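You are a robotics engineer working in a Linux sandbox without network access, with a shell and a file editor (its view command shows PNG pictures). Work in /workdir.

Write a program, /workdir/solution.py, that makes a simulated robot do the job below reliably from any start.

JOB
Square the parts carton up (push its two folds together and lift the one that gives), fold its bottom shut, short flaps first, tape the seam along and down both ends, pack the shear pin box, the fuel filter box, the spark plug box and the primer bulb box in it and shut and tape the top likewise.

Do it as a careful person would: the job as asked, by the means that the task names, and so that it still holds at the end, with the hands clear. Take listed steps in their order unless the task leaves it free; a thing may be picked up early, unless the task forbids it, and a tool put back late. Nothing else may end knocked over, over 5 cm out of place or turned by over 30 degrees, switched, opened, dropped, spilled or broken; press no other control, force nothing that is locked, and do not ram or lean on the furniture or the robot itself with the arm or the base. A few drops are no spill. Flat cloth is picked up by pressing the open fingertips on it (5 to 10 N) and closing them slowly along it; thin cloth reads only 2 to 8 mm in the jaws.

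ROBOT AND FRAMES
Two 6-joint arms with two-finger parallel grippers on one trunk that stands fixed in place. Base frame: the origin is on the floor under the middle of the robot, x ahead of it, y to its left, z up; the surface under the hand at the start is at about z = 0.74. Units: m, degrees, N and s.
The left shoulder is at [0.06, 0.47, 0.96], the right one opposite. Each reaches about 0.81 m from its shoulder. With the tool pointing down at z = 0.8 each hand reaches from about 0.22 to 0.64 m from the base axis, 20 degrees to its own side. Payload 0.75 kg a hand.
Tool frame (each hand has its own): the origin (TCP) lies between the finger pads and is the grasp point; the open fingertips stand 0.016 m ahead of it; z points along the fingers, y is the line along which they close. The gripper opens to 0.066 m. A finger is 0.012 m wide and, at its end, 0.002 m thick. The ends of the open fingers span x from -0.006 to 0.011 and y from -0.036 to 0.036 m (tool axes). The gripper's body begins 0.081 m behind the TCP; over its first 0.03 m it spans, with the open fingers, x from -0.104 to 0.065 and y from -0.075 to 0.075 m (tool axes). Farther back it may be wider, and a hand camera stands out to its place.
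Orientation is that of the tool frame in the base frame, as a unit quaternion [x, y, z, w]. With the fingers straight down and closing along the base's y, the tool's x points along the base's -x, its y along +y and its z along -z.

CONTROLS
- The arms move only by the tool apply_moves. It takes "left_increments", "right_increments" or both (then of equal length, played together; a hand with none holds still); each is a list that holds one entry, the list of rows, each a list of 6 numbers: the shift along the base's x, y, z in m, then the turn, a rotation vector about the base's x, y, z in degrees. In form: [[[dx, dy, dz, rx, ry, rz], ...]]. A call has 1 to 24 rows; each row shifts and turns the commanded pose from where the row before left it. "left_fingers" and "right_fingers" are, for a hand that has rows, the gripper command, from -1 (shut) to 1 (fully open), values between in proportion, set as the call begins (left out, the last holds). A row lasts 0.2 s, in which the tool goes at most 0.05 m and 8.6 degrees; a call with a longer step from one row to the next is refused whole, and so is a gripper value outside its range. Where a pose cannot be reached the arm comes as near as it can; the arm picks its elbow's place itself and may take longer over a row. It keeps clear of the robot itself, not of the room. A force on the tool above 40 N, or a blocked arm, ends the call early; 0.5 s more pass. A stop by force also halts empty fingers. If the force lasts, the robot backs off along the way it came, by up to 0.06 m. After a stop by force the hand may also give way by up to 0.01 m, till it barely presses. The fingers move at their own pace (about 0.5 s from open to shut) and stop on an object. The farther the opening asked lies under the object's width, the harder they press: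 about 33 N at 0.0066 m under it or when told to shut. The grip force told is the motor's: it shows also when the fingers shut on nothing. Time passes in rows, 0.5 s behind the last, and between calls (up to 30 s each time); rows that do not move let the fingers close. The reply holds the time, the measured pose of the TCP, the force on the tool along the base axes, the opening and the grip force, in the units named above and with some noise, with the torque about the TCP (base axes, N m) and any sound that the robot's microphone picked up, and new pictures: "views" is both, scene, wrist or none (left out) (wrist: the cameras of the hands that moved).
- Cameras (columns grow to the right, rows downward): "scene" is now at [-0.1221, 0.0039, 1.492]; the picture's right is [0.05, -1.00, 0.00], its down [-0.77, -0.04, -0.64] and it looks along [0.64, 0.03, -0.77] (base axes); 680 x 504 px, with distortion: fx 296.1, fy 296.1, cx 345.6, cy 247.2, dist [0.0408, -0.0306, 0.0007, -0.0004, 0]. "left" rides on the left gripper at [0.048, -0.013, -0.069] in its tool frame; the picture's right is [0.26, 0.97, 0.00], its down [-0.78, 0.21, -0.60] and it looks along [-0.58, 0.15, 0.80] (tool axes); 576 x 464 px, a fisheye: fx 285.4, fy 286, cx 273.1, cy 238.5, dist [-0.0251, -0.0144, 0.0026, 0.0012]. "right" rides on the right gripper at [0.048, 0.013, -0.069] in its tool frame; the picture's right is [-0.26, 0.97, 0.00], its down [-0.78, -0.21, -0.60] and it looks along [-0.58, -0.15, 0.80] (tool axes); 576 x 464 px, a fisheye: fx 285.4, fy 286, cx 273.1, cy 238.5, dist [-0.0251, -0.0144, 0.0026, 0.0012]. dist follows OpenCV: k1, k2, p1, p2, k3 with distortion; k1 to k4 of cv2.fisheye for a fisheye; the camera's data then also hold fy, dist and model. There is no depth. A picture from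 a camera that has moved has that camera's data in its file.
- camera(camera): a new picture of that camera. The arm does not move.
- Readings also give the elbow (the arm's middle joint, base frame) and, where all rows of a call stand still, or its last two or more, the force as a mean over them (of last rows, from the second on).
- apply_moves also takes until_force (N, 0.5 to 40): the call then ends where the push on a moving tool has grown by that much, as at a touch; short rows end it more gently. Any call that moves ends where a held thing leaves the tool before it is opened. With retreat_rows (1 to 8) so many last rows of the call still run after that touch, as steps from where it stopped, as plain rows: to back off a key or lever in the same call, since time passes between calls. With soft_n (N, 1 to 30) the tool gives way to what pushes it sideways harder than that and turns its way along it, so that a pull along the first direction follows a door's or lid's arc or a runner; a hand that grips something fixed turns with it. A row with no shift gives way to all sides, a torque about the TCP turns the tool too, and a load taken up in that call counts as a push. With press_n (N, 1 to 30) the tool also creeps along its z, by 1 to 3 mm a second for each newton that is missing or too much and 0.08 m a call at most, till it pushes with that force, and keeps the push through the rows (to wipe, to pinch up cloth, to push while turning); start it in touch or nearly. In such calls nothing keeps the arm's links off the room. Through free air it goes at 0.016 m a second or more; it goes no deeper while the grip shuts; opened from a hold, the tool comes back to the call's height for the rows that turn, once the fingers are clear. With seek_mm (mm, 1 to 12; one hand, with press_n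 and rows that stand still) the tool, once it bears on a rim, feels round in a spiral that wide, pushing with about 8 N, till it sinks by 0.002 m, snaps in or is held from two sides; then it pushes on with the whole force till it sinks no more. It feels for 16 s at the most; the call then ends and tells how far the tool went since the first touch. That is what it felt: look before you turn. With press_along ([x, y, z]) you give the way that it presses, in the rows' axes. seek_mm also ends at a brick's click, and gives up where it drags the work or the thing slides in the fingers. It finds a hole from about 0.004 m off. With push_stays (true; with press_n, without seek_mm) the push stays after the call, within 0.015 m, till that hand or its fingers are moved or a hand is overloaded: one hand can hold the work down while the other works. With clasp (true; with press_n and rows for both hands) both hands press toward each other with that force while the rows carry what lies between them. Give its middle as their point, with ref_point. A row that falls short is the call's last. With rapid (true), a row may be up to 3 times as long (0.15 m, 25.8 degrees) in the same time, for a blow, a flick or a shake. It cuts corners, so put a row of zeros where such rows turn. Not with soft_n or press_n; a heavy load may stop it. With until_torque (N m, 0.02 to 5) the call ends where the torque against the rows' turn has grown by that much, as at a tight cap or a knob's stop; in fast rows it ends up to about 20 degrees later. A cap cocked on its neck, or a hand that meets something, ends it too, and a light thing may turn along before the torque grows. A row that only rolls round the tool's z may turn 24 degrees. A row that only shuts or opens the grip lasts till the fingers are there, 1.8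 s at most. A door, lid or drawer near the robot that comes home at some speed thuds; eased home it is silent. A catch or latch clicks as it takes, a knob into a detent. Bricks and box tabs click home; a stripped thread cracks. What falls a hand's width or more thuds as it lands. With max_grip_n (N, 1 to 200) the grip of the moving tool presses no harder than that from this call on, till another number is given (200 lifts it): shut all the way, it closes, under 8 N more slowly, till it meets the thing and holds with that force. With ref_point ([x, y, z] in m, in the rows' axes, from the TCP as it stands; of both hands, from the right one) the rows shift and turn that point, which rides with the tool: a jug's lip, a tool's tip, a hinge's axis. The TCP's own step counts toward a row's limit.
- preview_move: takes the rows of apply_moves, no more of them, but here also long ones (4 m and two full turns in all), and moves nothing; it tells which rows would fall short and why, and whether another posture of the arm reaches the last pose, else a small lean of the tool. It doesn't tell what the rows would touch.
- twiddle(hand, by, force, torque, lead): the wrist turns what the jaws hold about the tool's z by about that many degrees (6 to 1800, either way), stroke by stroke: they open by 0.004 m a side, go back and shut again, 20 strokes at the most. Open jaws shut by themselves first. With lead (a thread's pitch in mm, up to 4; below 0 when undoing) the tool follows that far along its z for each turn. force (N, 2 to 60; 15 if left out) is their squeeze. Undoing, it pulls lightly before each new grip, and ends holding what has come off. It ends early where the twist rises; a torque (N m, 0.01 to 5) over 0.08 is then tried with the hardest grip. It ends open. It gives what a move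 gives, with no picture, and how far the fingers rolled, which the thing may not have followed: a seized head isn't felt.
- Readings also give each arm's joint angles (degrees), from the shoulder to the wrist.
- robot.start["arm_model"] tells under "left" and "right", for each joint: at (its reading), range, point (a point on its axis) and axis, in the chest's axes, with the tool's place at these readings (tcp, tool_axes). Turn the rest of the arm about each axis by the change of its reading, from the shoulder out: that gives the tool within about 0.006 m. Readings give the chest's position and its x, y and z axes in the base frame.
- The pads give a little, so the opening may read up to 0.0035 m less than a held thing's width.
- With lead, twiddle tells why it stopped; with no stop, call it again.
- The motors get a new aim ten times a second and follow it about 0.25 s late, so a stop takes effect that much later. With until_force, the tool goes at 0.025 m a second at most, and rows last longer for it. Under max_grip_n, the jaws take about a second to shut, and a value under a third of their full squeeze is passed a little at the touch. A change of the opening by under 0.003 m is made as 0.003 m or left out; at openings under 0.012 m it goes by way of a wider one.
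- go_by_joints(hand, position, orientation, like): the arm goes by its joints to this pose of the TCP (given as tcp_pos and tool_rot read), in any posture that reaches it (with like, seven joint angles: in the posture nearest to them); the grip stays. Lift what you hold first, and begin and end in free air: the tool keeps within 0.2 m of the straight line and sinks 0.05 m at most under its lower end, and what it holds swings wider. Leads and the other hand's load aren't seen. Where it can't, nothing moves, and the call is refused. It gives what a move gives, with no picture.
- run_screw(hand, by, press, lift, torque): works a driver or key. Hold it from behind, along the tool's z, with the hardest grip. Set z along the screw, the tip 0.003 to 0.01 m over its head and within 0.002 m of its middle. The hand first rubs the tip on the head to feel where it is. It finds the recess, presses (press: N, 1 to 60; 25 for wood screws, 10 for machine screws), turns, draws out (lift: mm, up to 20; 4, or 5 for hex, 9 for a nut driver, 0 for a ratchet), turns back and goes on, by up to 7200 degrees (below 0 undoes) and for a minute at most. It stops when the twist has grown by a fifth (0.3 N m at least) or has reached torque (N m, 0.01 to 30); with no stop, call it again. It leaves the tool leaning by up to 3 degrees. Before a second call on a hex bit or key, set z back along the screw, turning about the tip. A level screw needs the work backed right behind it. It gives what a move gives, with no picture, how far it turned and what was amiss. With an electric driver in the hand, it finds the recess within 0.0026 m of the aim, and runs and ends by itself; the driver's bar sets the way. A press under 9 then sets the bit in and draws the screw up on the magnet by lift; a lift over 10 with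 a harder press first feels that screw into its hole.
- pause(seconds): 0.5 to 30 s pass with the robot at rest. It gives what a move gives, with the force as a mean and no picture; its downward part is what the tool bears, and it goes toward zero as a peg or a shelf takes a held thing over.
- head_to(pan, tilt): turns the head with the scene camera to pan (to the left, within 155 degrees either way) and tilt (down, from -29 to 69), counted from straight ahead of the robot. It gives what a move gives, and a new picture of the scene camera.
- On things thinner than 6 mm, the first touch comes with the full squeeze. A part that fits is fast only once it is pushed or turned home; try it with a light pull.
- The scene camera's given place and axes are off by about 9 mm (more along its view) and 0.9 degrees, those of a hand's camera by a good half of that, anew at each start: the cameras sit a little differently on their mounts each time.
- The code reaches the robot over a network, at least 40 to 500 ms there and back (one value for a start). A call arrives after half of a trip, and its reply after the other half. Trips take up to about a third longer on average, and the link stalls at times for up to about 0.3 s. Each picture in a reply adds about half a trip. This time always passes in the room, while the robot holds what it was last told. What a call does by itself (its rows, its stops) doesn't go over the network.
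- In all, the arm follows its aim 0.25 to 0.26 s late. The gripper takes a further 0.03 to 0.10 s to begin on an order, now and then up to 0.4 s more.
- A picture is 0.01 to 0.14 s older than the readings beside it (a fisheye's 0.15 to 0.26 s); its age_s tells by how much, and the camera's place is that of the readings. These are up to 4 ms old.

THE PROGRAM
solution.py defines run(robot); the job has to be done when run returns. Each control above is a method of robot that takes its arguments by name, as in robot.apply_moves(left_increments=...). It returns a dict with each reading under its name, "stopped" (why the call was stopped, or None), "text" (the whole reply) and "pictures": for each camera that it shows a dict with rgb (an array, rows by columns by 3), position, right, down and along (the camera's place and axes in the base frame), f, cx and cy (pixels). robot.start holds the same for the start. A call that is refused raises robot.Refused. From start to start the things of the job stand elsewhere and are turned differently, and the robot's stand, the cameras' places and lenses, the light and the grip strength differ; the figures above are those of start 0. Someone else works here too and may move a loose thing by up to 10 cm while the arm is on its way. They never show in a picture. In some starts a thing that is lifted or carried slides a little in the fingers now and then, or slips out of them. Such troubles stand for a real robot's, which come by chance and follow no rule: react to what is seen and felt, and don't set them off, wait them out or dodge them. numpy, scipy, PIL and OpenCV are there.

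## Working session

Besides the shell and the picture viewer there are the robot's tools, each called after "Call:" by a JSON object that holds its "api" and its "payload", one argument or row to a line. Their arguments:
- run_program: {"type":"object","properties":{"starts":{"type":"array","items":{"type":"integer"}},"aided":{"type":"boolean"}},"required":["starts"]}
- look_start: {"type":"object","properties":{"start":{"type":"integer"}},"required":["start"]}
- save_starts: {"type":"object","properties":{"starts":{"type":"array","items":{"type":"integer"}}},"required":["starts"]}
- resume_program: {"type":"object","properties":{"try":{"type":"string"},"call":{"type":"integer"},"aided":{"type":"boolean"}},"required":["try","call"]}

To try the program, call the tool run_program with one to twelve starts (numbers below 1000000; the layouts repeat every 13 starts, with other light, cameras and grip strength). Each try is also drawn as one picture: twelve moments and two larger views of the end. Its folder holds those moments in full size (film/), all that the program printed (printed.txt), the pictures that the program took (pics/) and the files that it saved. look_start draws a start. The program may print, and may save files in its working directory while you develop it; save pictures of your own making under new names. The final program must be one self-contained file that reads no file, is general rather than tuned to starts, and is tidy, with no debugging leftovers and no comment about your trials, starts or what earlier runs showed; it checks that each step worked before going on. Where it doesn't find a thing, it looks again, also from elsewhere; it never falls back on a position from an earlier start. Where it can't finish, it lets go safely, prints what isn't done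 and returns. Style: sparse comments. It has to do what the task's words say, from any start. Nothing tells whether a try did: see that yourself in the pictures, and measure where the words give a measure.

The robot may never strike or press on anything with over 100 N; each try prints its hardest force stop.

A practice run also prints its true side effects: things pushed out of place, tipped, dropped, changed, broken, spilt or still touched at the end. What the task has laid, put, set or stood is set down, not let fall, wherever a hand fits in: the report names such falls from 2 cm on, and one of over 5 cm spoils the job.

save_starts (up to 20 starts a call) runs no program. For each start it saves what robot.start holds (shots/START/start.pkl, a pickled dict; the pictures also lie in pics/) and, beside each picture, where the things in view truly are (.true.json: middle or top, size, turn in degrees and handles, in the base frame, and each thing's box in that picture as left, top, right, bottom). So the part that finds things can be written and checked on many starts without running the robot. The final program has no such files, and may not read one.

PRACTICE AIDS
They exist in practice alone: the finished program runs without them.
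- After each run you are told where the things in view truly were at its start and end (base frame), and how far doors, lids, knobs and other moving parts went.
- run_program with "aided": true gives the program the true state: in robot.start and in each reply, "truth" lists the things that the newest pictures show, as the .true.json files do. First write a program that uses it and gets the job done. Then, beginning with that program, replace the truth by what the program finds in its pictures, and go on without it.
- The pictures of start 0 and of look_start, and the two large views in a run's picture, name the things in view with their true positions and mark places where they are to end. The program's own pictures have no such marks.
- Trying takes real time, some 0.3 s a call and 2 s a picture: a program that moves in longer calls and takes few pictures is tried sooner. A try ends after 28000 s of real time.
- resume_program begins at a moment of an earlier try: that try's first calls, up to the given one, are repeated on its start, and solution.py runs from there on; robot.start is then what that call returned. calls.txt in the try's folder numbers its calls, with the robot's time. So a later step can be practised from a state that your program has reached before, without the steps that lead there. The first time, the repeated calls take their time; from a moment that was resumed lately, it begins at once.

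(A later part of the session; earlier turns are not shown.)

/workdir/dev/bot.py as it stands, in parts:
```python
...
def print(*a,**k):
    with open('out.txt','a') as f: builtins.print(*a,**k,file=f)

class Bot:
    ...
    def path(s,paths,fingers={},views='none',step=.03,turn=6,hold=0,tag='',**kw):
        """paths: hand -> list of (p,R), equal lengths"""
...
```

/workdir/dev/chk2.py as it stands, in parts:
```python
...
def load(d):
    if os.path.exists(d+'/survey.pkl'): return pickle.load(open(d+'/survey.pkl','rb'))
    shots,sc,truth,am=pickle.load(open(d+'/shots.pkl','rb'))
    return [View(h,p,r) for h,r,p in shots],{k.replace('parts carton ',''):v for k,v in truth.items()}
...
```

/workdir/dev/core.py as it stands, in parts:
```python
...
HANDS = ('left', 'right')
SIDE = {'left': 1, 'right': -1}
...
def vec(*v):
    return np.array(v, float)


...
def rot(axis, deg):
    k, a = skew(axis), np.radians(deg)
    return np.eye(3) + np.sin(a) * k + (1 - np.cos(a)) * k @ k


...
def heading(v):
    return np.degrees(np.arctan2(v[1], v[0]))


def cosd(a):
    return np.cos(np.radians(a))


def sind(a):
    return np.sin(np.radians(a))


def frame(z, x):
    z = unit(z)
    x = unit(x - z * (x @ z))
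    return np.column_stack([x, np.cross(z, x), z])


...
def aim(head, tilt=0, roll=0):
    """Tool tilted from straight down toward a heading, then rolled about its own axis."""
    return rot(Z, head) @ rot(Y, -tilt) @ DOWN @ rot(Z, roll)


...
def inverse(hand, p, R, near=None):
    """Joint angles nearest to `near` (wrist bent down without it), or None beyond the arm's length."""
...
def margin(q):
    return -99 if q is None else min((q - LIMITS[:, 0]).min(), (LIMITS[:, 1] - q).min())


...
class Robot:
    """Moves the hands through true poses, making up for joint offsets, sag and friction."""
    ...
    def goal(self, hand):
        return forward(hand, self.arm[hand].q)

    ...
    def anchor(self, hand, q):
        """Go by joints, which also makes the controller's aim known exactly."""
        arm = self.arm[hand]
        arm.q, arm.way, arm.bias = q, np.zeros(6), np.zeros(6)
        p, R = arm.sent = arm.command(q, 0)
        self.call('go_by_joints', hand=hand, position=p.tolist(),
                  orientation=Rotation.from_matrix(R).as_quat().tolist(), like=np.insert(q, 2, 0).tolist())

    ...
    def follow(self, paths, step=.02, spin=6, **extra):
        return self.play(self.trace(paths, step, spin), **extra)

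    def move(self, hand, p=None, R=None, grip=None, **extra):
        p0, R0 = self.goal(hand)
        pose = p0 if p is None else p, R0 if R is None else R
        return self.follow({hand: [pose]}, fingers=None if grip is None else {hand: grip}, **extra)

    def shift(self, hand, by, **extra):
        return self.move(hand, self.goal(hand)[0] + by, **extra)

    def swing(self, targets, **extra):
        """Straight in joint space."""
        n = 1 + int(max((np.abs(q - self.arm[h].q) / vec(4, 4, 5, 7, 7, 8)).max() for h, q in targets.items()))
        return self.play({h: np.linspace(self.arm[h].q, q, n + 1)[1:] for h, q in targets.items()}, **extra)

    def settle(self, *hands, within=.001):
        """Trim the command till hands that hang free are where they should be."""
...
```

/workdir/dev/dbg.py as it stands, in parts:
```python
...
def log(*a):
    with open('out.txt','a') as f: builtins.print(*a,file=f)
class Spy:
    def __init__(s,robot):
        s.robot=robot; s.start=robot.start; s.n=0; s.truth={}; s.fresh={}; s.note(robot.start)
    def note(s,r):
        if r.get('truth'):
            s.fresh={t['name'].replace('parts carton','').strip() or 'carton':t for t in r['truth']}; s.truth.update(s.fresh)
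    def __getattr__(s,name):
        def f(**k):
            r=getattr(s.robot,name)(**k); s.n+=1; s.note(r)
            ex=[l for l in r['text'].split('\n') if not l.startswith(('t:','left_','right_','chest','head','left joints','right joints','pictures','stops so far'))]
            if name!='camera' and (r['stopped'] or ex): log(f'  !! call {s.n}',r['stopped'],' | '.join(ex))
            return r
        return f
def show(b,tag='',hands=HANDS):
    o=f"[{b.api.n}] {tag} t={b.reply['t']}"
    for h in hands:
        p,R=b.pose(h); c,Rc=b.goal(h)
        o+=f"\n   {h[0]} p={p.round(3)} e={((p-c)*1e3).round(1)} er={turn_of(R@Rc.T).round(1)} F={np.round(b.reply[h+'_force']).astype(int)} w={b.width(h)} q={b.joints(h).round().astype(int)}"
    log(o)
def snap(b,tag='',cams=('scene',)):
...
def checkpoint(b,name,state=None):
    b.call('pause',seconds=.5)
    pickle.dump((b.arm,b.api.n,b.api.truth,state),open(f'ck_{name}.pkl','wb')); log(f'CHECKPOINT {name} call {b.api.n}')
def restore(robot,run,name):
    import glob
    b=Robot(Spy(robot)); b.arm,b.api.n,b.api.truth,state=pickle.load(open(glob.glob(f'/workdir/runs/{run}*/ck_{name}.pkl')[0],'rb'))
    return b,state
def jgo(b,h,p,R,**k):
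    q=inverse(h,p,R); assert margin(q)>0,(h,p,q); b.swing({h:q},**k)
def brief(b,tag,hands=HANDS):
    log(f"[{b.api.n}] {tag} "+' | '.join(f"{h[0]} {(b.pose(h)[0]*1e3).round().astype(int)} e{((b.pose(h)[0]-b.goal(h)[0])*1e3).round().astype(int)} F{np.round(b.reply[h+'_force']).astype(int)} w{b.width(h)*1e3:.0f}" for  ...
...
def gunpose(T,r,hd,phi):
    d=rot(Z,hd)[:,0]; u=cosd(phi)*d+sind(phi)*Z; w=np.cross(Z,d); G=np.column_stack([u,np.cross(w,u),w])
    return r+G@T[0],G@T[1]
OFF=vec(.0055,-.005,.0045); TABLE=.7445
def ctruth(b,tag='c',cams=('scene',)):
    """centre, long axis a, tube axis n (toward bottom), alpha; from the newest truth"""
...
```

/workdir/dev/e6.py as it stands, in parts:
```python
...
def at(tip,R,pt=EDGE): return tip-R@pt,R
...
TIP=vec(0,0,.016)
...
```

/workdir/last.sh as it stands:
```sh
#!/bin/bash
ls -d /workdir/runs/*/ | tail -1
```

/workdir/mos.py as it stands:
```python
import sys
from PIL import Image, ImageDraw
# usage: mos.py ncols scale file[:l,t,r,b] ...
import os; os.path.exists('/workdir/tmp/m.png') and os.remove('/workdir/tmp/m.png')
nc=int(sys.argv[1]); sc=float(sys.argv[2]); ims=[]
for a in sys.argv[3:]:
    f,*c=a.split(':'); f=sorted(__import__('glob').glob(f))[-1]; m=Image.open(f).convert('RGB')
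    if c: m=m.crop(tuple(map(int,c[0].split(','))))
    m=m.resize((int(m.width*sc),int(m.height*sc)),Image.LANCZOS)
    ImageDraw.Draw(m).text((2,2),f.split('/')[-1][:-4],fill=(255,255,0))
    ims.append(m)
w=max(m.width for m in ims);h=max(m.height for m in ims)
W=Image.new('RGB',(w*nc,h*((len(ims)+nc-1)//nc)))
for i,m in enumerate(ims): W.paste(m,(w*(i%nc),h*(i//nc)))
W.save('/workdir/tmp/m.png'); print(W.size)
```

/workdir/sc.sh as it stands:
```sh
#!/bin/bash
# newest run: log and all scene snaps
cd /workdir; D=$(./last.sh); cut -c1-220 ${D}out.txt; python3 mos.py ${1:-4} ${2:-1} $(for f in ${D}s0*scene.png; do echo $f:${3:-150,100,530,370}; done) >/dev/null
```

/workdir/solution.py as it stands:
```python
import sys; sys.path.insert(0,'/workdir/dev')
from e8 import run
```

```bash
cd /workdir; cat > dev/e9.py <<'E'
from e6 import *
T0=(vec(-.1991,.0324,-.0006),frame(-Z,-X))
def both(b,f,xs,**k): return b.follow({h:[f(h,x) for x in xs] for h in HANDS},**k)
def yaw90(b,c,a,to):
    top=c[2]+.048+.07; y0=heading(a)
    def pose(h,t,up=0):
        a=rot(Z,y0*(1-t))@X; m=np.cross(Z,a); s=SIDE[h]; p=c+(to-c)*t
        return vec(p[0],p[1],top-.012+up)+s*(.072*m-.055*a),aim(heading(s*a),10)
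    b.swing({h:inverse(h,*pose(h,0,.06)) for h in HANDS},fingers={h:.5 for h in HANDS})
    both(b,pose,[0]); b.settle(*HANDS); both(b,pose,[0],fingers={h:-1 for h in HANDS},hold=4)
    both(b,lambda h,t:pose(h,t,.004),np.linspace(0,1,13),hold=0); both(b,pose,[1]); show(b,'yawed'); ctruth(b,'yawed')
    both(b,pose,[1],fingers={h:.3 for h in HANDS},hold=4); both(b,lambda h,t:pose(h,t,.06),[1])
def longs(b,c,a,rim):
    m=np.cross(Z,a); out={'left':m,'right':-m}; R={'left':aim(heading(-m),55),'right':aim(heading(m),45)}
    def pose(h,ang,r=.04,off=0):
        d=-out[h]*sind(ang)+Z*cosd(ang); nrm=out[h]*cosd(ang)+Z*sind(ang)
        return at(vec(c[0],c[1],rim)+out[h]*.072+d*r+nrm*(.003+off)-a*.02*SIDE[h],R[h],TIP)
    both(b,lambda h,x:(b.goal(h)[0]+out[h]*.08,b.goal(h)[1]),[0],hold=0)
    b.swing({h:inverse(h,*pose(h,0,.06,.05)) for h in HANDS},fingers={h:1 for h in HANDS})
    both(b,lambda h,x:pose(h,0,.045,.012),[0]); b.settle(*HANDS); snap(b,'pre')
    for aa in ((0,15,30,45),(60,75),(90,),(100,),(115,)):
        both(b,pose,aa,step=.006); brief(b,f'l{aa[-1]}'); snap(b,f'l{aa[-1]}')
    both(b,pose,(90,75,60,45,30,15),step=.008); snap(b,'back')
    both(b,pose,(30,45,60,75,90,97),step=.008)
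    p=vec(c[0],c[1],rim+.004)-a*.04
    b.follow({'left':[at(p+m*.025+Z*.006,R['left'],TIP),at(p-m*.012+Z*.006,R['left'],TIP),at(p-m*.012-Z*.006,R['left'],TIP)]},step=.006); brief(b,'across'); snap(b,'across')
    b.follow({'right':[pose('right',90,.04,.03),pose('right',0,.1,.1)]}); brief(b,'held'); snap(b,'held',('scene','left'))
def getgun(b,c,yaw):
    h='right'; G=rot(Z,yaw); p=c+G@vec(-.058,-.018,0); R=aim(yaw)
    jgo(b,h,p+Z*.12,R,fingers={h:1}); b.move(h,p+Z*.03); b.settle(h); b.move(h,p,step=.01); b.move(h,grip=-1,hold=4); brief(b,'grip',[h]); b.shift(h,Z*.2)
def run(robot):
    b,_=restore(robot,'026','shorts')
    c,a,n,al=ctruth(b,'c')
    yaw90(b,c,a,vec(.37,-.06,0))
    c,a,n,al=ctruth(b,'c'); checkpoint(b,'yawed')
    longs(b,c,a,c[2]+.048); c,a,n,al=ctruth(b,'c'); checkpoint(b,'held')
    getgun(b,vec(.445,-.406,.769)+OFF,10)
    jgo(b,'right',*gunpose(T0,vec(.53,-.2,.98),180,-90)); show(b); snap(b,'gun',('scene','right')); checkpoint(b,'gun',(c,a))
E
sed -i 's/from e[0-9a-z]* import/from e9 import/' solution.py
```

```text
(no output)
```

Call:
{"api": "resume_program", "payload": {
  "try": "026_start0",
  "call": 160,
  "aided": true
}}

```text
start 0: the program crashed; ended at 259 s after 1 calls; force stops 0; side effects: none; picture: runs/027_start0/film.png
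truly, at the start (base frame, m): shear pin box middle [0.334, -0.263, 0.752], turned -90.0 degrees; parts carton inside top [0.304, 0.028, 0.813], turned -89.0 degrees; fuel filter box middle [0.548, 0.179, 0.758], turned 134.0 degrees; spark plug box middle [0.325, 0.206, 0.753], turned 172.0 degrees; primer bulb box middle [0.612, -0.16, 0.756], turned -104.0 degrees; parts carton back wall middle [0.348, -0.111, 0.751], turned to 178.0 degrees (shut 90.0, open 0.0); parts carton back bottom flap middle [0.264, -0.112, 0.751], turned to 0.0 degrees (shut 90.0, open 0.0); parts carton back top flap middle [0.431, -0.11, 0.751], turned to 0.0 degrees (shut 90.0, open 0.0); parts carton left wall middle [0.346, 0.059, 0.748], turned to 2.0 degrees (shut 90.0, open 0.0); parts carton left bottom flap middle [0.266, 0.058, 0.748], turned to 0.0 degrees (shut 90.0, open 0.0); parts carton front bottom flap middle [0.262, 0.028, 0.742], turned to 0.0 degrees (shut 90.0, open 0.0); parts carton front top flap middle [0.43, 0.03, 0.742], turned to 0.0 degrees (shut 90.0, open 0.0); parts carton left top flap middle [0.426, 0.06, 0.748], turned to 0.0 degrees (shut 90.0, open 0.0); red tape gun middle [0.445, -0.406, 0.769], turned 10.0 degrees
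truly, at the end (base frame, m): parts carton middle [0.311, 0.004, 0.859], turned -90.0 degrees; shear pin box middle [0.547, -0.242, 0.752], turned -90.0 degrees; parts carton inside top [0.382, 0.004, 0.901], turned -90.0 degrees; fuel filter box middle [0.548, 0.179, 0.758], turned 134.0 degrees; spark plug box middle [0.496, 0.326, 0.753], turned 172.0 degrees; primer bulb box middle [0.612, -0.16, 0.756], turned -104.0 degrees; parts carton right bottom flap middle [0.383, -0.065, 0.914], turned to 73.2 degrees (shut 90.0, open 0.0); parts carton left bottom flap middle [0.382, 0.07, 0.912], turned to 76.4 degrees (shut 90.0, open 0.0); parts carton left wall middle [0.382, 0.105, 0.859], turned to 89.0 degrees (shut 90.0, open 0.0); parts carton right wall middle [0.383, -0.099, 0.859], turned to 89.0 degrees (shut 90.0, open 0.0); parts carton back bottom flap middle [0.456, 0.002, 0.943], turned to -3.4 degrees (shut 90.0, open 0.0); parts carton front bottom flap middle [0.311, 0.004, 0.943], turned to 0.2 degrees (shut 90.0, open 0.0); parts carton back wall middle [0.454, 0.002, 0.859], turned to 91.0 degrees (shut 90.0, open 0.0); parts carton left top flap middle [0.382, 0.105, 0.779], turned to 0.0 degrees (shut 90.0, open 0.0); parts carton right top flap middle [0.383, -0.099, 0.779], turned to 0.0 degrees (shut 90.0, open 0.0); parts carton back top flap middle [0.454, 0.002, 0.775], turned to 0.4 degrees (shut 90.0, open 0.0)
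truly, parts that move: parts carton back wall turns from 90 (shut) to 0 (open) degrees: 178 at the start, 45 to 178 on the way, 91 at the end; parts carton back bottom flap turns from 90 (shut) to 0 (open) degrees: 0 at the start, -3.4 to 0 on the way, -3.4 at the end; parts carton back top flap turns from 90 (shut) to 0 (open) degrees: 0 at the start, -0.8 to 0.4 on the way, 0.4 at the end; parts carton left wall turns from 90 (shut) to 0 (open) degrees: 2 at the start, 2 to 135 on the way, 89 at the end; parts carton left bottom flap turns from 90 (shut) to 0 (open) degrees: 0 at the start, 0 to 142.4 on the way, 76.4 at the end; parts carton front bottom flap turns from 90 (shut) to 0 (open) degrees: 0 at the start, 0 to 2.7 on the way, 0.2 at the end; parts carton front top flap turns from 90 (shut) to 0 (open) degrees: 0 at the start, -0.2 to 1.5 on the way, 1.4 at the end; parts carton left top flap turns from 90 (shut) to 0 (open) degrees: 0 at the start, 0 to 0 on the way, 0 at the end
Traceback (most recent call last):
  File "/workdir/dev/e9.py", line 34, in run
    yaw90(b,c,a,vec(.37,-.06,0))
    ~~~~~^^^^^^^^^^^^^^^^^^^^^^^
  File "/workdir/dev/e9.py", line 9, in yaw90
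    b.swing({h:inverse(h,*pose(h,0,.06)) for h in HANDS},fingers={h:.5 for h in HANDS})
    ~~~~~~~^^^^^^^^^^^^^^^^^^^^^^^^^^^^^^^^^^^^^^^^^^^^^^^^^^^^^^^^^^^^^^^^^^^^^^^^^^^^
  File "/workdir/dev/core.py", line 309, in swing
    n = 1 + int(max((np.abs(q - self.arm[h].q) / vec(4, 4, 5, 7, 7, 8)).max() for h, q in targets.items()))
                ~~~^^^^^^^^^^^^^^^^^^^^^^^^^^^^^^^^^^^^^^^^^^^^^^^^^^^^^^^^^^^^^^^^^^^^^^^^^^^^^^^^^^^^^^^
  File "/workdir/dev/core.py", line 309, in <genexpr>
    n = 1 + int(max((np.abs(q - self.arm[h].q) / vec(4, 4, 5, 7, 7, 8)).max() for h, q in targets.items()))
                            ~~^~~~~~~~~~~~~~~
TypeError: unsupported operand type(s) for -: 'NoneType' and 'float'
```

```bash
cd /workdir; ./sc.sh 4 1 170,60,550,370
```

```text
   [161] c bbf=-3 bw=91 ftf=1 lbf=76 lw=89 rbf=73 rw=89
      carton [382   3 859] a [ 0. -1.  0.] n [0. 0. 1.] al 89.0
```

View /workdir/tmp/m.png

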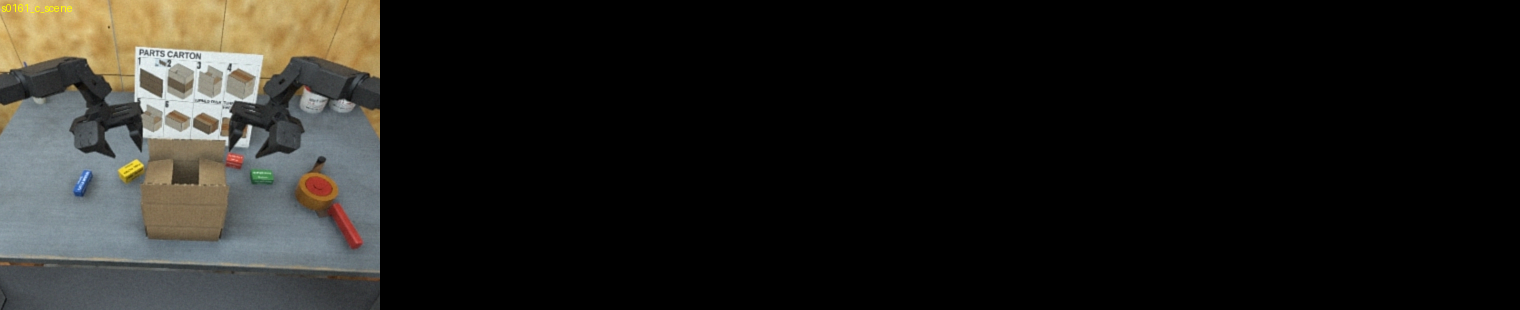

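```bash
cd /workdir; cat > dry.py <<'E'
"""dry.py eN c=(..) a=(..) ... : runs dev/eN.run with a robot that only checks reach; ctruth returns successive given values"""
import sys,pickle,glob,types; sys.path.insert(0,'/workdir/dev')
import dbg,core
from dbg import *
vals=[eval(a) for a in sys.argv[2:]]
class Dry(Robot):
    def __init__(s): s.reply={'stopped':None,'t':0,'left_force':[0]*3,'right_force':[0]*3}; s.api=types.SimpleNamespace(n=0,truth={}); s.low={}
    def call(s,name,**k): return s.reply
    def pose(s,h): return s.goal(h)
    def joints(s,h): return s.arm[h].q
    def width(s,h): return 0
    def play(s,tr,*a,**k):
        for h,t in tr.items():
            for q in t:
                m=min(margin(q),q[2]-20,abs(q[4])+5)
                if m<s.low.get(h,(99,))[0]: s.low[h]=(m,q.round())
        return Robot.play(s,tr,*a,**k)
def restore(robot,run,name):
    b=Dry(); b.arm,b.api.n,b.api.truth,st=pickle.load(open(glob.glob(f'/workdir/runs/{run}*/ck_{name}.pkl')[0],'rb')); return b,st
def ctruth(b,*a):
    v=vals.pop(0) if len(vals)>1 else vals[0]
    return vec(*v[0])+OFF,rot(Z,v[1])@X,vec(*v[2]) if len(v)>2 else Z,v[3] if len(v)>3 else 90
def brief(b,tag='',*a):
    if b.low and min(v[0] for v in b.low.values())<12: print(tag,{h:(round(v[0]),v[1].astype(int).tolist()) for h,v in b.low.items()})
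    b.low={}
dbg.restore=restore; dbg.ctruth=ctruth; dbg.brief=dbg.show=dbg.snap=dbg.checkpoint=brief; dbg.log=lambda *a:None
__import__(sys.argv[1]).run(None); print('dry ok')
E
python3 - <<'E'
import re
s=open('dev/e9.py').read()
i=s.index('def yaw90'); j=s.index('def longs')
s=s[:i]+'''def yaw90(b,h,c,a,to,yaw):
    top=c[2]+.048+.07; y0=heading(a); s=SIDE[h]
    def pose(t,up=0):
        a=rot(Z,y0+(yaw-y0)*t)@X; m=np.cross(Z,a); p=c+(to-c)*t
        return vec(p[0],p[1],top-.014+up)+.072*m,aim(heading(s*a),40)
    b.swing({h:inverse(h,*pose(0,.06))},fingers={h:.5})
    b.move(h,*pose(0)); b.settle(h); b.move(h,grip=-1,hold=4)
    b.follow({h:[pose(t,.012) for t in np.linspace(0,1,13)]},hold=0); b.move(h,*pose(1)); show(b,'yawed',[h])
    b.move(h,grip=.3,hold=4); b.move(h,*pose(1,.06))
'''+s[j:]
s=s.replace("yaw90(b,c,a,vec(.37,-.06,0))","b.shift('left',Y*.1); yaw90(b,'right',c,a,vec(.37,-.06,0),-180)")
s=s.replace("def longs(b,c,a,rim):\n","def longs(b,c,a,rim):\n    a=a*np.sign(a[0])\n")
open('dev/e9.py','w').write(s)
E
python3 dry.py e9 "((.382,.003,.859),-90)" "((.365,-.055,.859),180)"
```

```text
pre {'left': (8, [16, -3, 104, 18, 74, -167]), 'right': (57, [27, 9, 109, 53, 52, -93])}
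dry ok
```

Call:
{"api": "resume_program", "payload": {
  "try": "026_start0",
  "call": 160,
  "aided": true
}}

```text
start 0: the program ran to its end; ended at 346 s after 52 calls; force stops 9, the hardest at 56 N; side effects: none; picture: runs/028_start0/film.png
truly, at the start (base frame, m): shear pin box middle [0.334, -0.263, 0.752], turned -90.0 degrees; parts carton inside top [0.304, 0.028, 0.813], turned -89.0 degrees; fuel filter box middle [0.548, 0.179, 0.758], turned 134.0 degrees; spark plug box middle [0.325, 0.206, 0.753], turned 172.0 degrees; primer bulb box middle [0.612, -0.16, 0.756], turned -104.0 degrees; parts carton back wall middle [0.348, -0.111, 0.751], turned to 178.0 degrees (shut 90.0, open 0.0); parts carton back bottom flap middle [0.264, -0.112, 0.751], turned to 0.0 degrees (shut 90.0, open 0.0); parts carton back top flap middle [0.431, -0.11, 0.751], turned to 0.0 degrees (shut 90.0, open 0.0); parts carton left wall middle [0.346, 0.059, 0.748], turned to 2.0 degrees (shut 90.0, open 0.0); parts carton left bottom flap middle [0.266, 0.058, 0.748], turned to 0.0 degrees (shut 90.0, open 0.0); parts carton front bottom flap middle [0.262, 0.028, 0.742], turned to 0.0 degrees (shut 90.0, open 0.0); parts carton front top flap middle [0.43, 0.03, 0.742], turned to 0.0 degrees (shut 90.0, open 0.0); parts carton left top flap middle [0.426, 0.06, 0.748], turned to 0.0 degrees (shut 90.0, open 0.0); red tape gun middle [0.445, -0.406, 0.769], turned 10.0 degrees
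truly, at the end (base frame, m): parts carton middle [0.292, -0.058, 0.859], turned -154.0 degrees; shear pin box middle [0.547, -0.242, 0.752], turned -90.0 degrees; parts carton inside top [0.324, -0.123, 0.901], turned -154.0 degrees; fuel filter box middle [0.548, 0.179, 0.758], turned 134.0 degrees; spark plug box middle [0.496, 0.326, 0.753], turned 172.0 degrees; primer bulb box middle [0.612, -0.16, 0.756], turned -104.0 degrees; parts carton front bottom flap middle [0.291, -0.058, 0.943], turned to -0.6 degrees (shut 90.0, open 0.0); parts carton left bottom flap middle [0.38, -0.093, 0.912], turned to 76.0 degrees (shut 90.0, open 0.0); parts carton left wall middle [0.412, -0.079, 0.859], turned to 87.1 degrees (shut 90.0, open 0.0); parts carton front top flap middle [0.292, -0.058, 0.775], turned to -0.1 degrees (shut 90.0, open 0.0); parts carton left top flap middle [0.412, -0.079, 0.779], turned to 0.0 degrees (shut 90.0, open 0.0); parts carton right bottom flap middle [0.261, -0.156, 0.914], turned to 73.0 degrees (shut 90.0, open 0.0); parts carton back bottom flap middle [0.349, -0.19, 0.943], turned to -0.1 degrees (shut 90.0, open 0.0); parts carton back wall middle [0.349, -0.19, 0.859], turned to 92.9 degrees (shut 90.0, open 0.0); parts carton right wall middle [0.229, -0.17, 0.859], turned to 87.1 degrees (shut 90.0, open 0.0); parts carton back top flap middle [0.349, -0.189, 0.775], turned to 1.3 degrees (shut 90.0, open 0.0)
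truly, parts that move: parts carton back wall turns from 90 (shut) to 0 (open) degrees: 178 at the start, 90.4 to 178 on the way, 92.9 at the end; parts carton back bottom flap turns from 90 (shut) to 0 (open) degrees: 0 at the start, -4 to 7.3 on the way, -0.1 at the end; parts carton back top flap turns from 90 (shut) to 0 (open) degrees: 0 at the start, 0 to 2.9 on the way, 1.3 at the end; parts carton left wall turns from 90 (shut) to 0 (open) degrees: 2 at the start, 2 to 89.6 on the way, 87.1 at the end; parts carton left bottom flap turns from 90 (shut) to 0 (open) degrees: 0 at the start, 0 to 76.4 on the way, 76 at the end; parts carton front bottom flap turns from 90 (shut) to 0 (open) degrees: 0 at the start, -0.6 to 8.7 on the way, -0.6 at the end; parts carton front top flap turns from 90 (shut) to 0 (open) degrees: 0 at the start, -3.1 to 1 on the way, -0.1 at the end; parts carton left top flap turns from 90 (shut) to 0 (open) degrees: 0 at the start, 0 to 0 on the way, 0 at the end
```

```bash
cd /workdir; ./sc.sh 4 1 170,60,550,370
```

```text
   [161] c bbf=-3 bw=91 lbf=76 lw=89 rbf=73 rw=89
      carton [382   3 859] a [ 0. -1.  0.] n [0. 0. 1.] al 89.0
[169] yawed t=276.5
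   r p=[ 0.37  -0.133  0.967] e=[ 0.4 -1.  -0.2] er=[-0.1 -0.2  0.1] F=[0 3 1] w=0.0022 q=[ 62  10 105 -45  53  86]
   [172] c bbf=-3 bw=92 lbf=76 lw=88 rbf=73 rw=88
      carton [370 -60 859] a [-1.   -0.02  0.  ] n [0. 0. 1.] al 87.9
CHECKPOINT yawed call 173
   [179] pre bbf=-3 bw=92 ftf=1 lbf=76 lw=88 rbf=73 rw=88
  !! call 180 stopped in row 11 (left hand): the force on the tool passed its limit at 40 N (the readings are from after the stop); the commanded pose is now the measured one stopped in row 11 (left hand): the force on t
[180] l45 l [375  13 950] e[-1  0  0] F[4 0 0] w66 | r [ 414 -149  949] e[ 0 -1  0] F[ 3 -1  1] w66
   [181] l45 bbf=7 btf=2 bw=91 fbf=9 lbf=76 lw=89 rbf=73 rw=89
  !! call 182 stopped in row 7 (left hand): the force on the tool passed its limit at 40 N (the readings are from after the stop); the commanded pose is now the measured one stopped in row 7 (left hand): the force on the
[182] l75 l [379  15 939] e[-1  0  0] F[ 0  2 -1] w66 | r [ 417 -151  942] e[-1  0  0] F[ 2 -2  1] w66
   [183] l75 bbf=6 btf=2 bw=90 fbf=6 ftf=-1 lbf=76 lw=90 rbf=73 rw=90
  !! call 184 stopped in row 7 (left hand): the force on the tool passed its limit at 40 N (the readings are from after the stop); the commanded pose is now the measured one stopped in row 7 (left hand): the force on the
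[184] l90 l [384  15 925] e[0 0 0] F[ 2 -1  0] w66 | r [ 422 -155  927] e[-1  0  1] F[-3 -3 -2] w66
   [185] l90 bbf=2 btf=1 bw=90 fbf=2 ftf=-2 lbf=76 lw=90 rbf=73 rw=90
  !! call 186 stopped in row 8 (left hand): the force on the tool passed its limit at 42 N (the readings are from after the stop); the commanded pose is now the measured one stopped in row 8 (left hand): the force on the
[186] l100 l [388  14 920] e[0 0 0] F[0 2 3] w66 | r [ 428 -156  921] e[-1  0  1] F[-2 -3  2] w66
   [187] l100 bbf=1 btf=2 bw=93 fbf=1 ftf=-1 lbf=76 lw=87 rbf=73 rw=87
  !! call 188 stopped in row 7 (right hand): the force on the tool passed its limit at 48 N (the readings are from after the stop); the commanded pose is now the measured one stopped in row 7 (right hand): the force on t
[188] l115 l [389  13 920] e[-1  0  0] F[-2  3  3] w66 | r [ 429 -157  921] e[-1  0  1] F[-3 -4  4] w66
   [189] l115 btf=3 bw=93 ftf=-2 lbf=76 lw=87 rbf=73 rw=87
  !! call 190 stopped in row 7 (left hand): the force on the tool passed its limit at 40 N (the readings are from after the stop); the commanded pose is now the measured one stopped in row 7 (left hand): the force on the
   [191] back btf=2 bw=93 ftf=-2 lbf=76 lw=87 rbf=73 rw=87
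  !! call 192 stopped in row 12 (left hand): the force on the tool passed its limit at 40 N (the readings are from after the stop); the commanded pose is now the measured one stopped in row 12 (left hand): the force on t
  !! call 193 stopped in row 14 (left hand): the force on the tool passed its limit at 40 N (the readings are from after the stop); the commanded pose is now the measured one stopped in row 14 (left hand): the force on t
[193] across l [360 -14 919] e[-1  0  0] F[ 5 -4  2] w66 | r [ 433 -179  934] e[ 17 -28  -5] F[-2 -3 -1] w66
   [194] across btf=1 bw=93 ftf=-3 lbf=76 lw=87 rbf=73 rw=87
[195] held l [359 -10 919] e[-2  4  0] F[ 1 -1  0] w66 | r [ 415 -275 1013] e[ 16 -24 -10] F[ 0  1 -3] w66
   [197] held btf=1 bw=93 fbf=-1 lbf=76 lw=87 rbf=73 rw=87
   [198] c btf=1 bw=93 fbf=-1 lbf=76 lw=87 rbf=73 rw=87
      carton [ 320 -124  859] a [-0.9  -0.45  0.  ] n [0. 0. 1.] al 87.1
CHECKPOINT held call 199
  !! call 205 stopped in row 4 (right hand): the force on the tool passed its limit at 56 N (the readings are from after the stop); the commanded pose is now the measured one stopped in row 4 (right hand): the force on t
[206] grip r [ 412 -439  805] e[2 1 1] F[3 1 3] w0
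[209]  t=344.3
   l p=[ 0.359 -0.011  0.919] e=[-2.3  3.1 -0. ] er=[ 0.1  0.2 -0.2] F=[0 0 1] w=0.066 q=[ 48  25  99  74  31 -95]
   r p=[ 0.564 -0.2    1.178] e=[ 1.3 -0.3 -1.1] er=[-0.2  0.  -0.1] F=[2 0 0] w=0.0 q=[ 8 32 59 90 82 89]
   [211] gun btf=1 bw=93 fbf=-1 lbf=76 lw=87 rbf=73 rw=87
CHECKPOINT gun call 212
```

View /workdir/tmp/m.png

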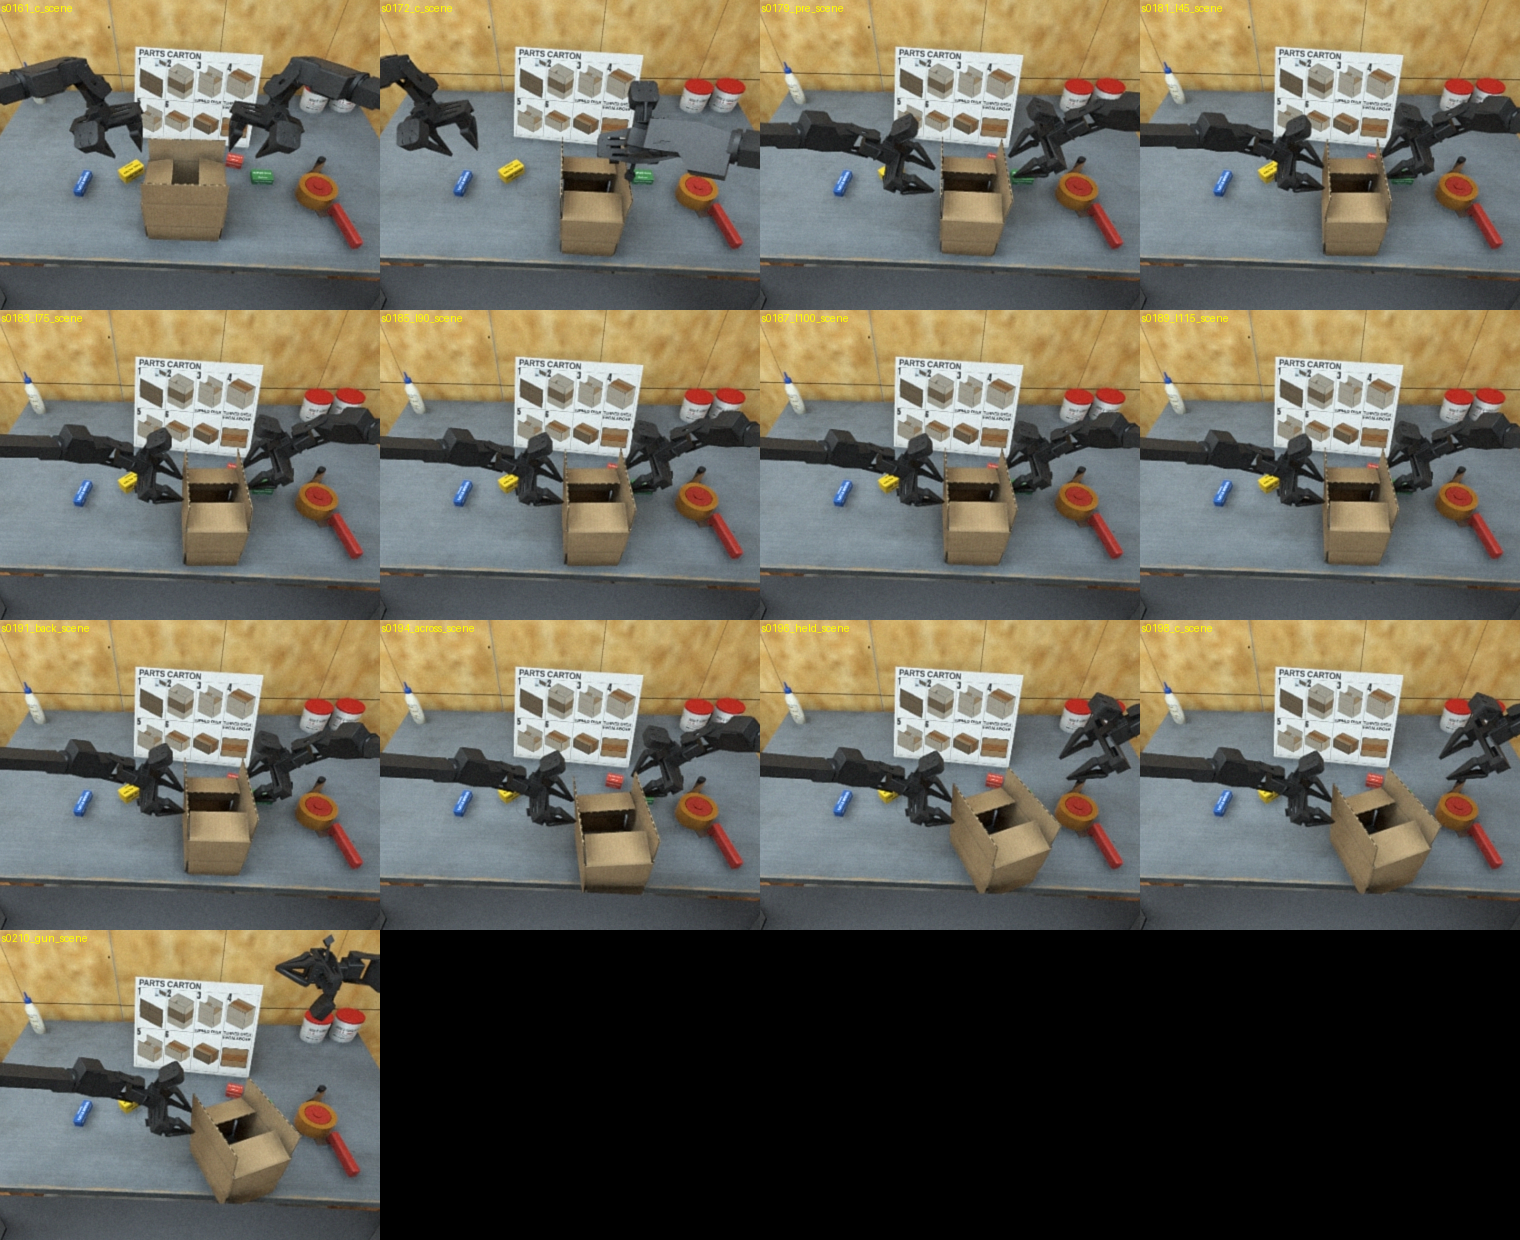

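```bash
cd /workdir
cat > dev/e10.py <<'E'
from e9 import *
def run(robot):
    b,_=restore(robot,'026','shorts')
    c,a,n,al=ctruth(b,'c'); rim=c[2]+.048
    out={'left':-a,'right':a}; R={h:aim(heading(-out[h]),15,SIDE[h]*90) for h in HANDS}
    def pose(h,ang,r=.042,off=0):
        d=-out[h]*sind(ang)+Z*cosd(ang); nrm=out[h]*cosd(ang)+Z*sind(ang)
        p=vec(c[0],c[1],rim-.004)+out[h]*.102+d*r+nrm*(.003+off)
        y=R[h][:,1]; return at(p,R[h],vec(0,.034*np.sign(y@-out[h]),.016))
    both(b,lambda h,x:pose(h,60,off=.01),[0]); b.settle(*HANDS)
    for end in (155,162,169,176,185):
        both(b,pose,(75,90,105,120,135,145,end),step=.008); brief(b,f's{end}'); snap(b,f's{end}')
        both(b,pose,(135,120,105,90,70),step=.008); snap(b,'back')
    b.call('pause',seconds=30); snap(b,'later')
E
sed -i 's/from e[0-9a-z]* import/from e10 import/' solution.py; python3 dry.py e10 "((.382,.003,.859),-90)"
```

```text
dry ok
```

Call:
{"api": "resume_program", "payload": {
  "try": "026_start0",
  "call": 160,
  "aided": true
}}

```text
start 0: the program ran to its end; ended at 332 s after 25 calls; force stops 0; side effects: none; picture: runs/029_start0/film.png
truly, at the start (base frame, m): shear pin box middle [0.334, -0.263, 0.752], turned -90.0 degrees; parts carton inside top [0.304, 0.028, 0.813], turned -89.0 degrees; fuel filter box middle [0.548, 0.179, 0.758], turned 134.0 degrees; spark plug box middle [0.325, 0.206, 0.753], turned 172.0 degrees; primer bulb box middle [0.612, -0.16, 0.756], turned -104.0 degrees; parts carton back wall middle [0.348, -0.111, 0.751], turned to 178.0 degrees (shut 90.0, open 0.0); parts carton back bottom flap middle [0.264, -0.112, 0.751], turned to 0.0 degrees (shut 90.0, open 0.0); parts carton back top flap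 middle [0.431, -0.11, 0.751], turned to 0.0 degrees (shut 90.0, open 0.0); parts carton left wall middle [0.346, 0.059, 0.748], turned to 2.0 degrees (shut 90.0, open 0.0); parts carton left bottom flap middle [0.266, 0.058, 0.748], turned to 0.0 degrees (shut 90.0, open 0.0); parts carton front bottom flap middle [0.262, 0.028, 0.742], turned to 0.0 degrees (shut 90.0, open 0.0); parts carton front top flap middle [0.43, 0.03, 0.742], turned to 0.0 degrees (shut 90.0, open 0.0); parts carton left top flap middle [0.426, 0.06, 0.748], turned to 0.0 degrees (shut 90.0, open 0.0); red tape gun middle [0.445, -0.406, 0.769], turned 10.0 degrees
truly, at the end (base frame, m): parts carton middle [0.306, 0.001, 0.859], turned -88.0 degrees; shear pin box middle [0.547, -0.242, 0.752], turned -90.0 degrees; parts carton inside top [0.377, 0.004, 0.901], turned -88.0 degrees; fuel filter box middle [0.548, 0.179, 0.758], turned 134.0 degrees; spark plug box middle [0.496, 0.326, 0.753], turned 172.0 degrees; primer bulb box middle [0.612, -0.16, 0.756], turned -104.0 degrees; parts carton left bottom flap middle [0.374, 0.068, 0.896], turned to 101.7 degrees (shut 90.0, open 0.0); parts carton right bottom flap middle [0.381, -0.065, 0.897], turned to 100.7 degrees (shut 90.0, open 0.0); parts carton left wall middle [0.373, 0.103, 0.859], turned to 88.1 degrees (shut 90.0, open 0.0); parts carton right wall middle [0.382, -0.1, 0.859], turned to 88.1 degrees (shut 90.0, open 0.0); parts carton back bottom flap middle [0.451, 0.002, 0.943], turned to -3.4 degrees (shut 90.0, open 0.0); parts carton front bottom flap middle [0.306, 0.001, 0.943], turned to 0.2 degrees (shut 90.0, open 0.0); parts carton back wall middle [0.449, 0.002, 0.859], turned to 91.9 degrees (shut 90.0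, open 0.0); parts carton left top flap middle [0.373, 0.103, 0.779], turned to 0.0 degrees (shut 90.0, open 0.0); parts carton right top flap middle [0.382, -0.1, 0.779], turned to 0.0 degrees (shut 90.0, open 0.0); parts carton back top flap middle [0.449, 0.002, 0.775], turned to 1.0 degrees (shut 90.0, open 0.0)
truly, parts that move: parts carton back wall turns from 90 (shut) to 0 (open) degrees: 178 at the start, 91 to 178 on the way, 91.9 at the end; parts carton back bottom flap turns from 90 (shut) to 0 (open) degrees: 0 at the start, -3.4 to 0 on the way, -3.4 at the end; parts carton back top flap turns from 90 (shut) to 0 (open) degrees: 0 at the start, 0 to 1.4 on the way, 1 at the end; parts carton left wall turns from 90 (shut) to 0 (open) degrees: 2 at the start, 2 to 89 on the way, 88.1 at the end; parts carton left bottom flap turns from 90 (shut) to 0 (open) degrees: 0 at the start, 0 to 171.5 on the way, 101.7 at the end; parts carton front bottom flap turns from 90 (shut) to 0 (open) degrees: 0 at the start, 0 to 0.2 on the way, 0.2 at the end; parts carton front top flap turns from 90 (shut) to 0 (open) degrees: 0 at the start, 0 to 1.5 on the way, 1 at the end; parts carton left top flap turns from 90 (shut) to 0 (open) degrees: 0 at the start, 0 to 0 on the way, 0 at the end
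```

```bash
cd /workdir; ./sc.sh 4 1 170,60,550,370
```

```text
   [161] c bbf=-3 bw=91 lbf=76 lw=89 rbf=73 rw=89
      carton [382   3 859] a [ 0. -1.  0.] n [0. 0. 1.] al 89.0
[164] s155 l [386 112 881] e[-2 -4  3] F[ 0 -4 -1] w66 | r [ 387 -117  879] e[-1  3  1] F[6 8 4] w66
   [165] s155 bbf=-3 bw=92 ftf=2 lbf=149 lw=88 rbf=148 rw=88
   [167] back bbf=-3 bw=92 ftf=1 lbf=83 lw=88 rbf=81 rw=88
[168] s162 l [385 117 878] e[-2 -4  3] F[ 4 -6  1] w66 | r [ 386 -121  877] e[-2  4  1] F[6 8 3] w66
   [169] s162 bbf=-3 btf=1 bw=92 lbf=158 lw=88 rbf=153 rw=88
   [171] back bbf=-3 btf=1 bw=92 lbf=90 lw=88 rbf=87 rw=88
[172] s169 l [386 122 876] e[-2 -4  2] F[ 4 -8  1] w66 | r [ 387 -125  875] e[-2  5  1] F[ 3  6 -1] w66
   [173] s169 bbf=-3 btf=1 bw=92 lbf=163 lw=88 rbf=162 rw=88
   [175] back bbf=-3 btf=1 bw=92 lbf=94 lw=88 rbf=92 rw=88
[176] s176 l [384 125 874] e[-3 -6  2] F[ 2 -8  0] w66 | r [ 385 -129  874] e[-4  6  1] F[ 3  8 -1] w66
   [177] s176 bbf=-3 btf=1 bw=92 lbf=172 lw=88 rbf=169 rw=88
   [179] back bbf=-3 btf=1 bw=92 lbf=99 lw=88 rbf=97 rw=88
[180] s185 l [382 126 875] e[ -5 -12   3] F[  3 -13   0] w66 | r [ 383 -129  874] e[-6 13  2] F[ 3 13 -2] w66
   [181] s185 bbf=-3 btf=1 bw=92 lbf=171 lw=88 rbf=171 rw=88
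   [183] back bbf=-3 btf=1 bw=92 lbf=102 lw=88 rbf=101 rw=88
   [185] later bbf=-3 btf=1 bw=92 lbf=102 lw=88 rbf=101 rw=88
```

```bash
cd /workdir
cat > dev/e10.py <<'E'
from e9 import *
def shorts2(b,c,a,rim,end=167,fresh=True):
    out={'left':-a,'right':a}; R={h:aim(heading(-out[h]),15,SIDE[h]*90) for h in HANDS}
    def pose(h,ang,r=.042,off=0):
        d=-out[h]*sind(ang)+Z*cosd(ang); nrm=out[h]*cosd(ang)+Z*sind(ang)
        p=vec(c[0],c[1],rim-.004)+out[h]*.102+d*r+nrm*(.003+off)
        y=R[h][:,1]; return at(p,R[h],vec(0,.034*np.sign(y@-out[h]),.016))
    if fresh:
        b.swing({h:inverse(h,*pose(h,0,.1,.02)) for h in HANDS},fingers={h:1 for h in HANDS})
        both(b,lambda h,x:pose(h,0,.045,.015),[0]); b.settle(*HANDS); both(b,pose,(0,15,30,45,60),step=.008,hold=0)
    else: both(b,lambda h,x:pose(h,60,off=.01),[0]); b.settle(*HANDS)
    both(b,pose,(75,90,105,120,135,145,155,end),step=.008); brief(b,f's{end}'); snap(b,f's{end}')
    both(b,pose,(150,135,120,105,90,70),step=.008,hold=0)
    b.follow({h:[(b.goal(h)[0]+Z*.08+out[h]*.03,R[h])] for h in HANDS})
def run(robot):
    b,_=restore(robot,'026','shorts')
    c,a,n,al=ctruth(b,'c'); shorts2(b,c,a,c[2]+.048,fresh=False)
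    c,a,n,al=ctruth(b,'c')
    b.shift('left',Y*.1); yaw90(b,'right',c,a,vec(.37,-.06,0),-180)
    c,a,n,al=ctruth(b,'c'); checkpoint(b,'yawed')
    longs(b,c,a,c[2]+.048); c,a,n,al=ctruth(b,'c'); checkpoint(b,'held')
    getgun(b,vec(.445,-.406,.769)+OFF,10)
    jgo(b,'right',*gunpose(T0,vec(.53,-.2,.98),180,-90)); show(b); snap(b,'gun',('scene','right')); checkpoint(b,'gun',(c,a))
E
python3 - <<'E'
s=open('/workdir/dev/dbg.py').read()
s=s.replace("""log(f'  !! call {s.n}',r['stopped'],' | '.join(ex))
""","""log(f'  !! call {s.n}',' | '.join(ex) or r['stopped'])
            if r['stopped'] and STRICT and 'until_force' not in k: raise SystemExit('stopped')
""").replace("class Spy:","STRICT=[1]\nclass Spy:")
open('/workdir/dev/dbg.py','w').write(s)
s=open('/workdir/dev/e9.py').read()
s=s.replace("(90,),(100,),(115,))","(90,),(100,))")
open('/workdir/dev/e9.py','w').write(s)
E
python3 dry.py e10 "((.382,.003,.859),-90)" "((.382,.003,.859),-90)" "((.365,-.055,.859),180)"
```

```text
pre {'left': (10, [19, -2, 103, 15, 75, -165]), 'right': (57, [27, 9, 109, 53, 52, -93])}
dry ok
```

Call:
{"api": "resume_program", "payload": {
  "try": "026_start0",
  "call": 160,
  "aided": true
}}

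```text
start 0: the program ran to its end; ended at 361 s after 58 calls; force stops 0; side effects: parcel back bottom is still touched; parcel front bottom is still touched; parcel gun is still touched; picture: runs/030_start0/film.png
truly, at the start (base frame, m): shear pin box middle [0.334, -0.263, 0.752], turned -90.0 degrees; parts carton inside top [0.304, 0.028, 0.813], turned -89.0 degrees; fuel filter box middle [0.548, 0.179, 0.758], turned 134.0 degrees; spark plug box middle [0.325, 0.206, 0.753], turned 172.0 degrees; primer bulb box middle [0.612, -0.16, 0.756], turned -104.0 degrees; parts carton back wall middle [0.348, -0.111, 0.751], turned to 178.0 degrees (shut 90.0, open 0.0); parts carton back bottom flap middle [0.264, -0.112, 0.751], turned to 0.0 degrees (shut 90.0, open 0.0); parts carton back top flap middle [0.431, -0.11, 0.751], turned to 0.0 degrees (shut 90.0, open 0.0); parts carton left wall middle [0.346, 0.059, 0.748], turned to 2.0 degrees (shut 90.0, open 0.0); parts carton left bottom flap middle [0.266, 0.058, 0.748], turned to 0.0 degrees (shut 90.0, open 0.0); parts carton front bottom flap middle [0.262, 0.028, 0.742], turned to 0.0 degrees (shut 90.0, open 0.0); parts carton front top flap middle [0.43, 0.03, 0.742], turned to 0.0 degrees (shut 90.0, open 0.0); parts carton left top flap middle [0.426, 0.06, 0.748], turned to 0.0 degrees (shut 90.0, open 0.0); red tape gun middle [0.445, -0.406, 0.769], turned 10.0 degrees
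truly, at the end (base frame, m): parts carton middle [0.371, 0.011, 0.859], turned -178.0 degrees; shear pin box middle [0.547, -0.242, 0.752], turned -90.0 degrees; parts carton inside top [0.374, -0.061, 0.901], turned -178.0 degrees; fuel filter box middle [0.548, 0.179, 0.758], turned 134.0 degrees; spark plug box middle [0.496, 0.326, 0.753], turned 172.0 degrees; primer bulb box middle [0.612, -0.16, 0.756], turned -104.0 degrees; parts carton right bottom flap middle [0.305, -0.064, 0.903], turned to 89.7 degrees (shut 90.0, open 0.0); parts carton back bottom flap middle [0.37, -0.097, 0.907], turned to 89.6 degrees (shut 90.0, open 0.0); parts carton front bottom flap middle [0.373, -0.025, 0.909], turned to 86.3 degrees (shut 90.0, open 0.0); red tape gun middle [0.581, -0.172, 1.113], turned 94.0 degrees; parts carton right wall middle [0.269, -0.064, 0.859], turned to 87.8 degrees (shut 90.0, open 0.0); parts carton back wall middle [0.371, -0.133, 0.859], turned to 92.2 degrees (shut 90.0, open 0.0); parts carton left bottom flap middle [0.437, -0.057, 0.903], turned to 89.6 degrees (shut 90.0, open 0.0); parts carton left wall middle [0.473, -0.058, 0.859], turned to 87.8 degrees (shut 90.0, open 0.0); parts carton right top flap middle [0.269, -0.064, 0.779], turned to 0.0 degrees (shut 90.0, open 0.0); parts carton back top flap middle [0.371, -0.132, 0.775], turned to 0.9 degrees (shut 90.0, open 0.0)
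truly, parts that move: parts carton back wall turns from 90 (shut) to 0 (open) degrees: 178 at the start, 91 to 178 on the way, 92.2 at the end; parts carton back bottom flap turns from 90 (shut) to 0 (open) degrees: 0 at the start, -3.8 to 90.3 on the way, 89.6 at the end; parts carton back top flap turns from 90 (shut) to 0 (open) degrees: 0 at the start, -1.6 to 1.7 on the way, 0.9 at the end; parts carton left wall turns from 90 (shut) to 0 (open) degrees: 2 at the start, 2 to 89 on the way, 87.8 at the end; parts carton left bottom flap turns from 90 (shut) to 0 (open) degrees: 0 at the start, 0 to 163.9 on the way, 89.6 at the end; parts carton front bottom flap turns from 90 (shut) to 0 (open) degrees: 0 at the start, 0 to 90.3 on the way, 86.3 at the end; parts carton front top flap turns from 90 (shut) to 0 (open) degrees: 0 at the start, -0.1 to 3.6 on the way, 1 at the end; parts carton left top flap turns from 90 (shut) to 0 (open) degrees: 0 at the start, 0 to 0 on the way, 0 at the end
```

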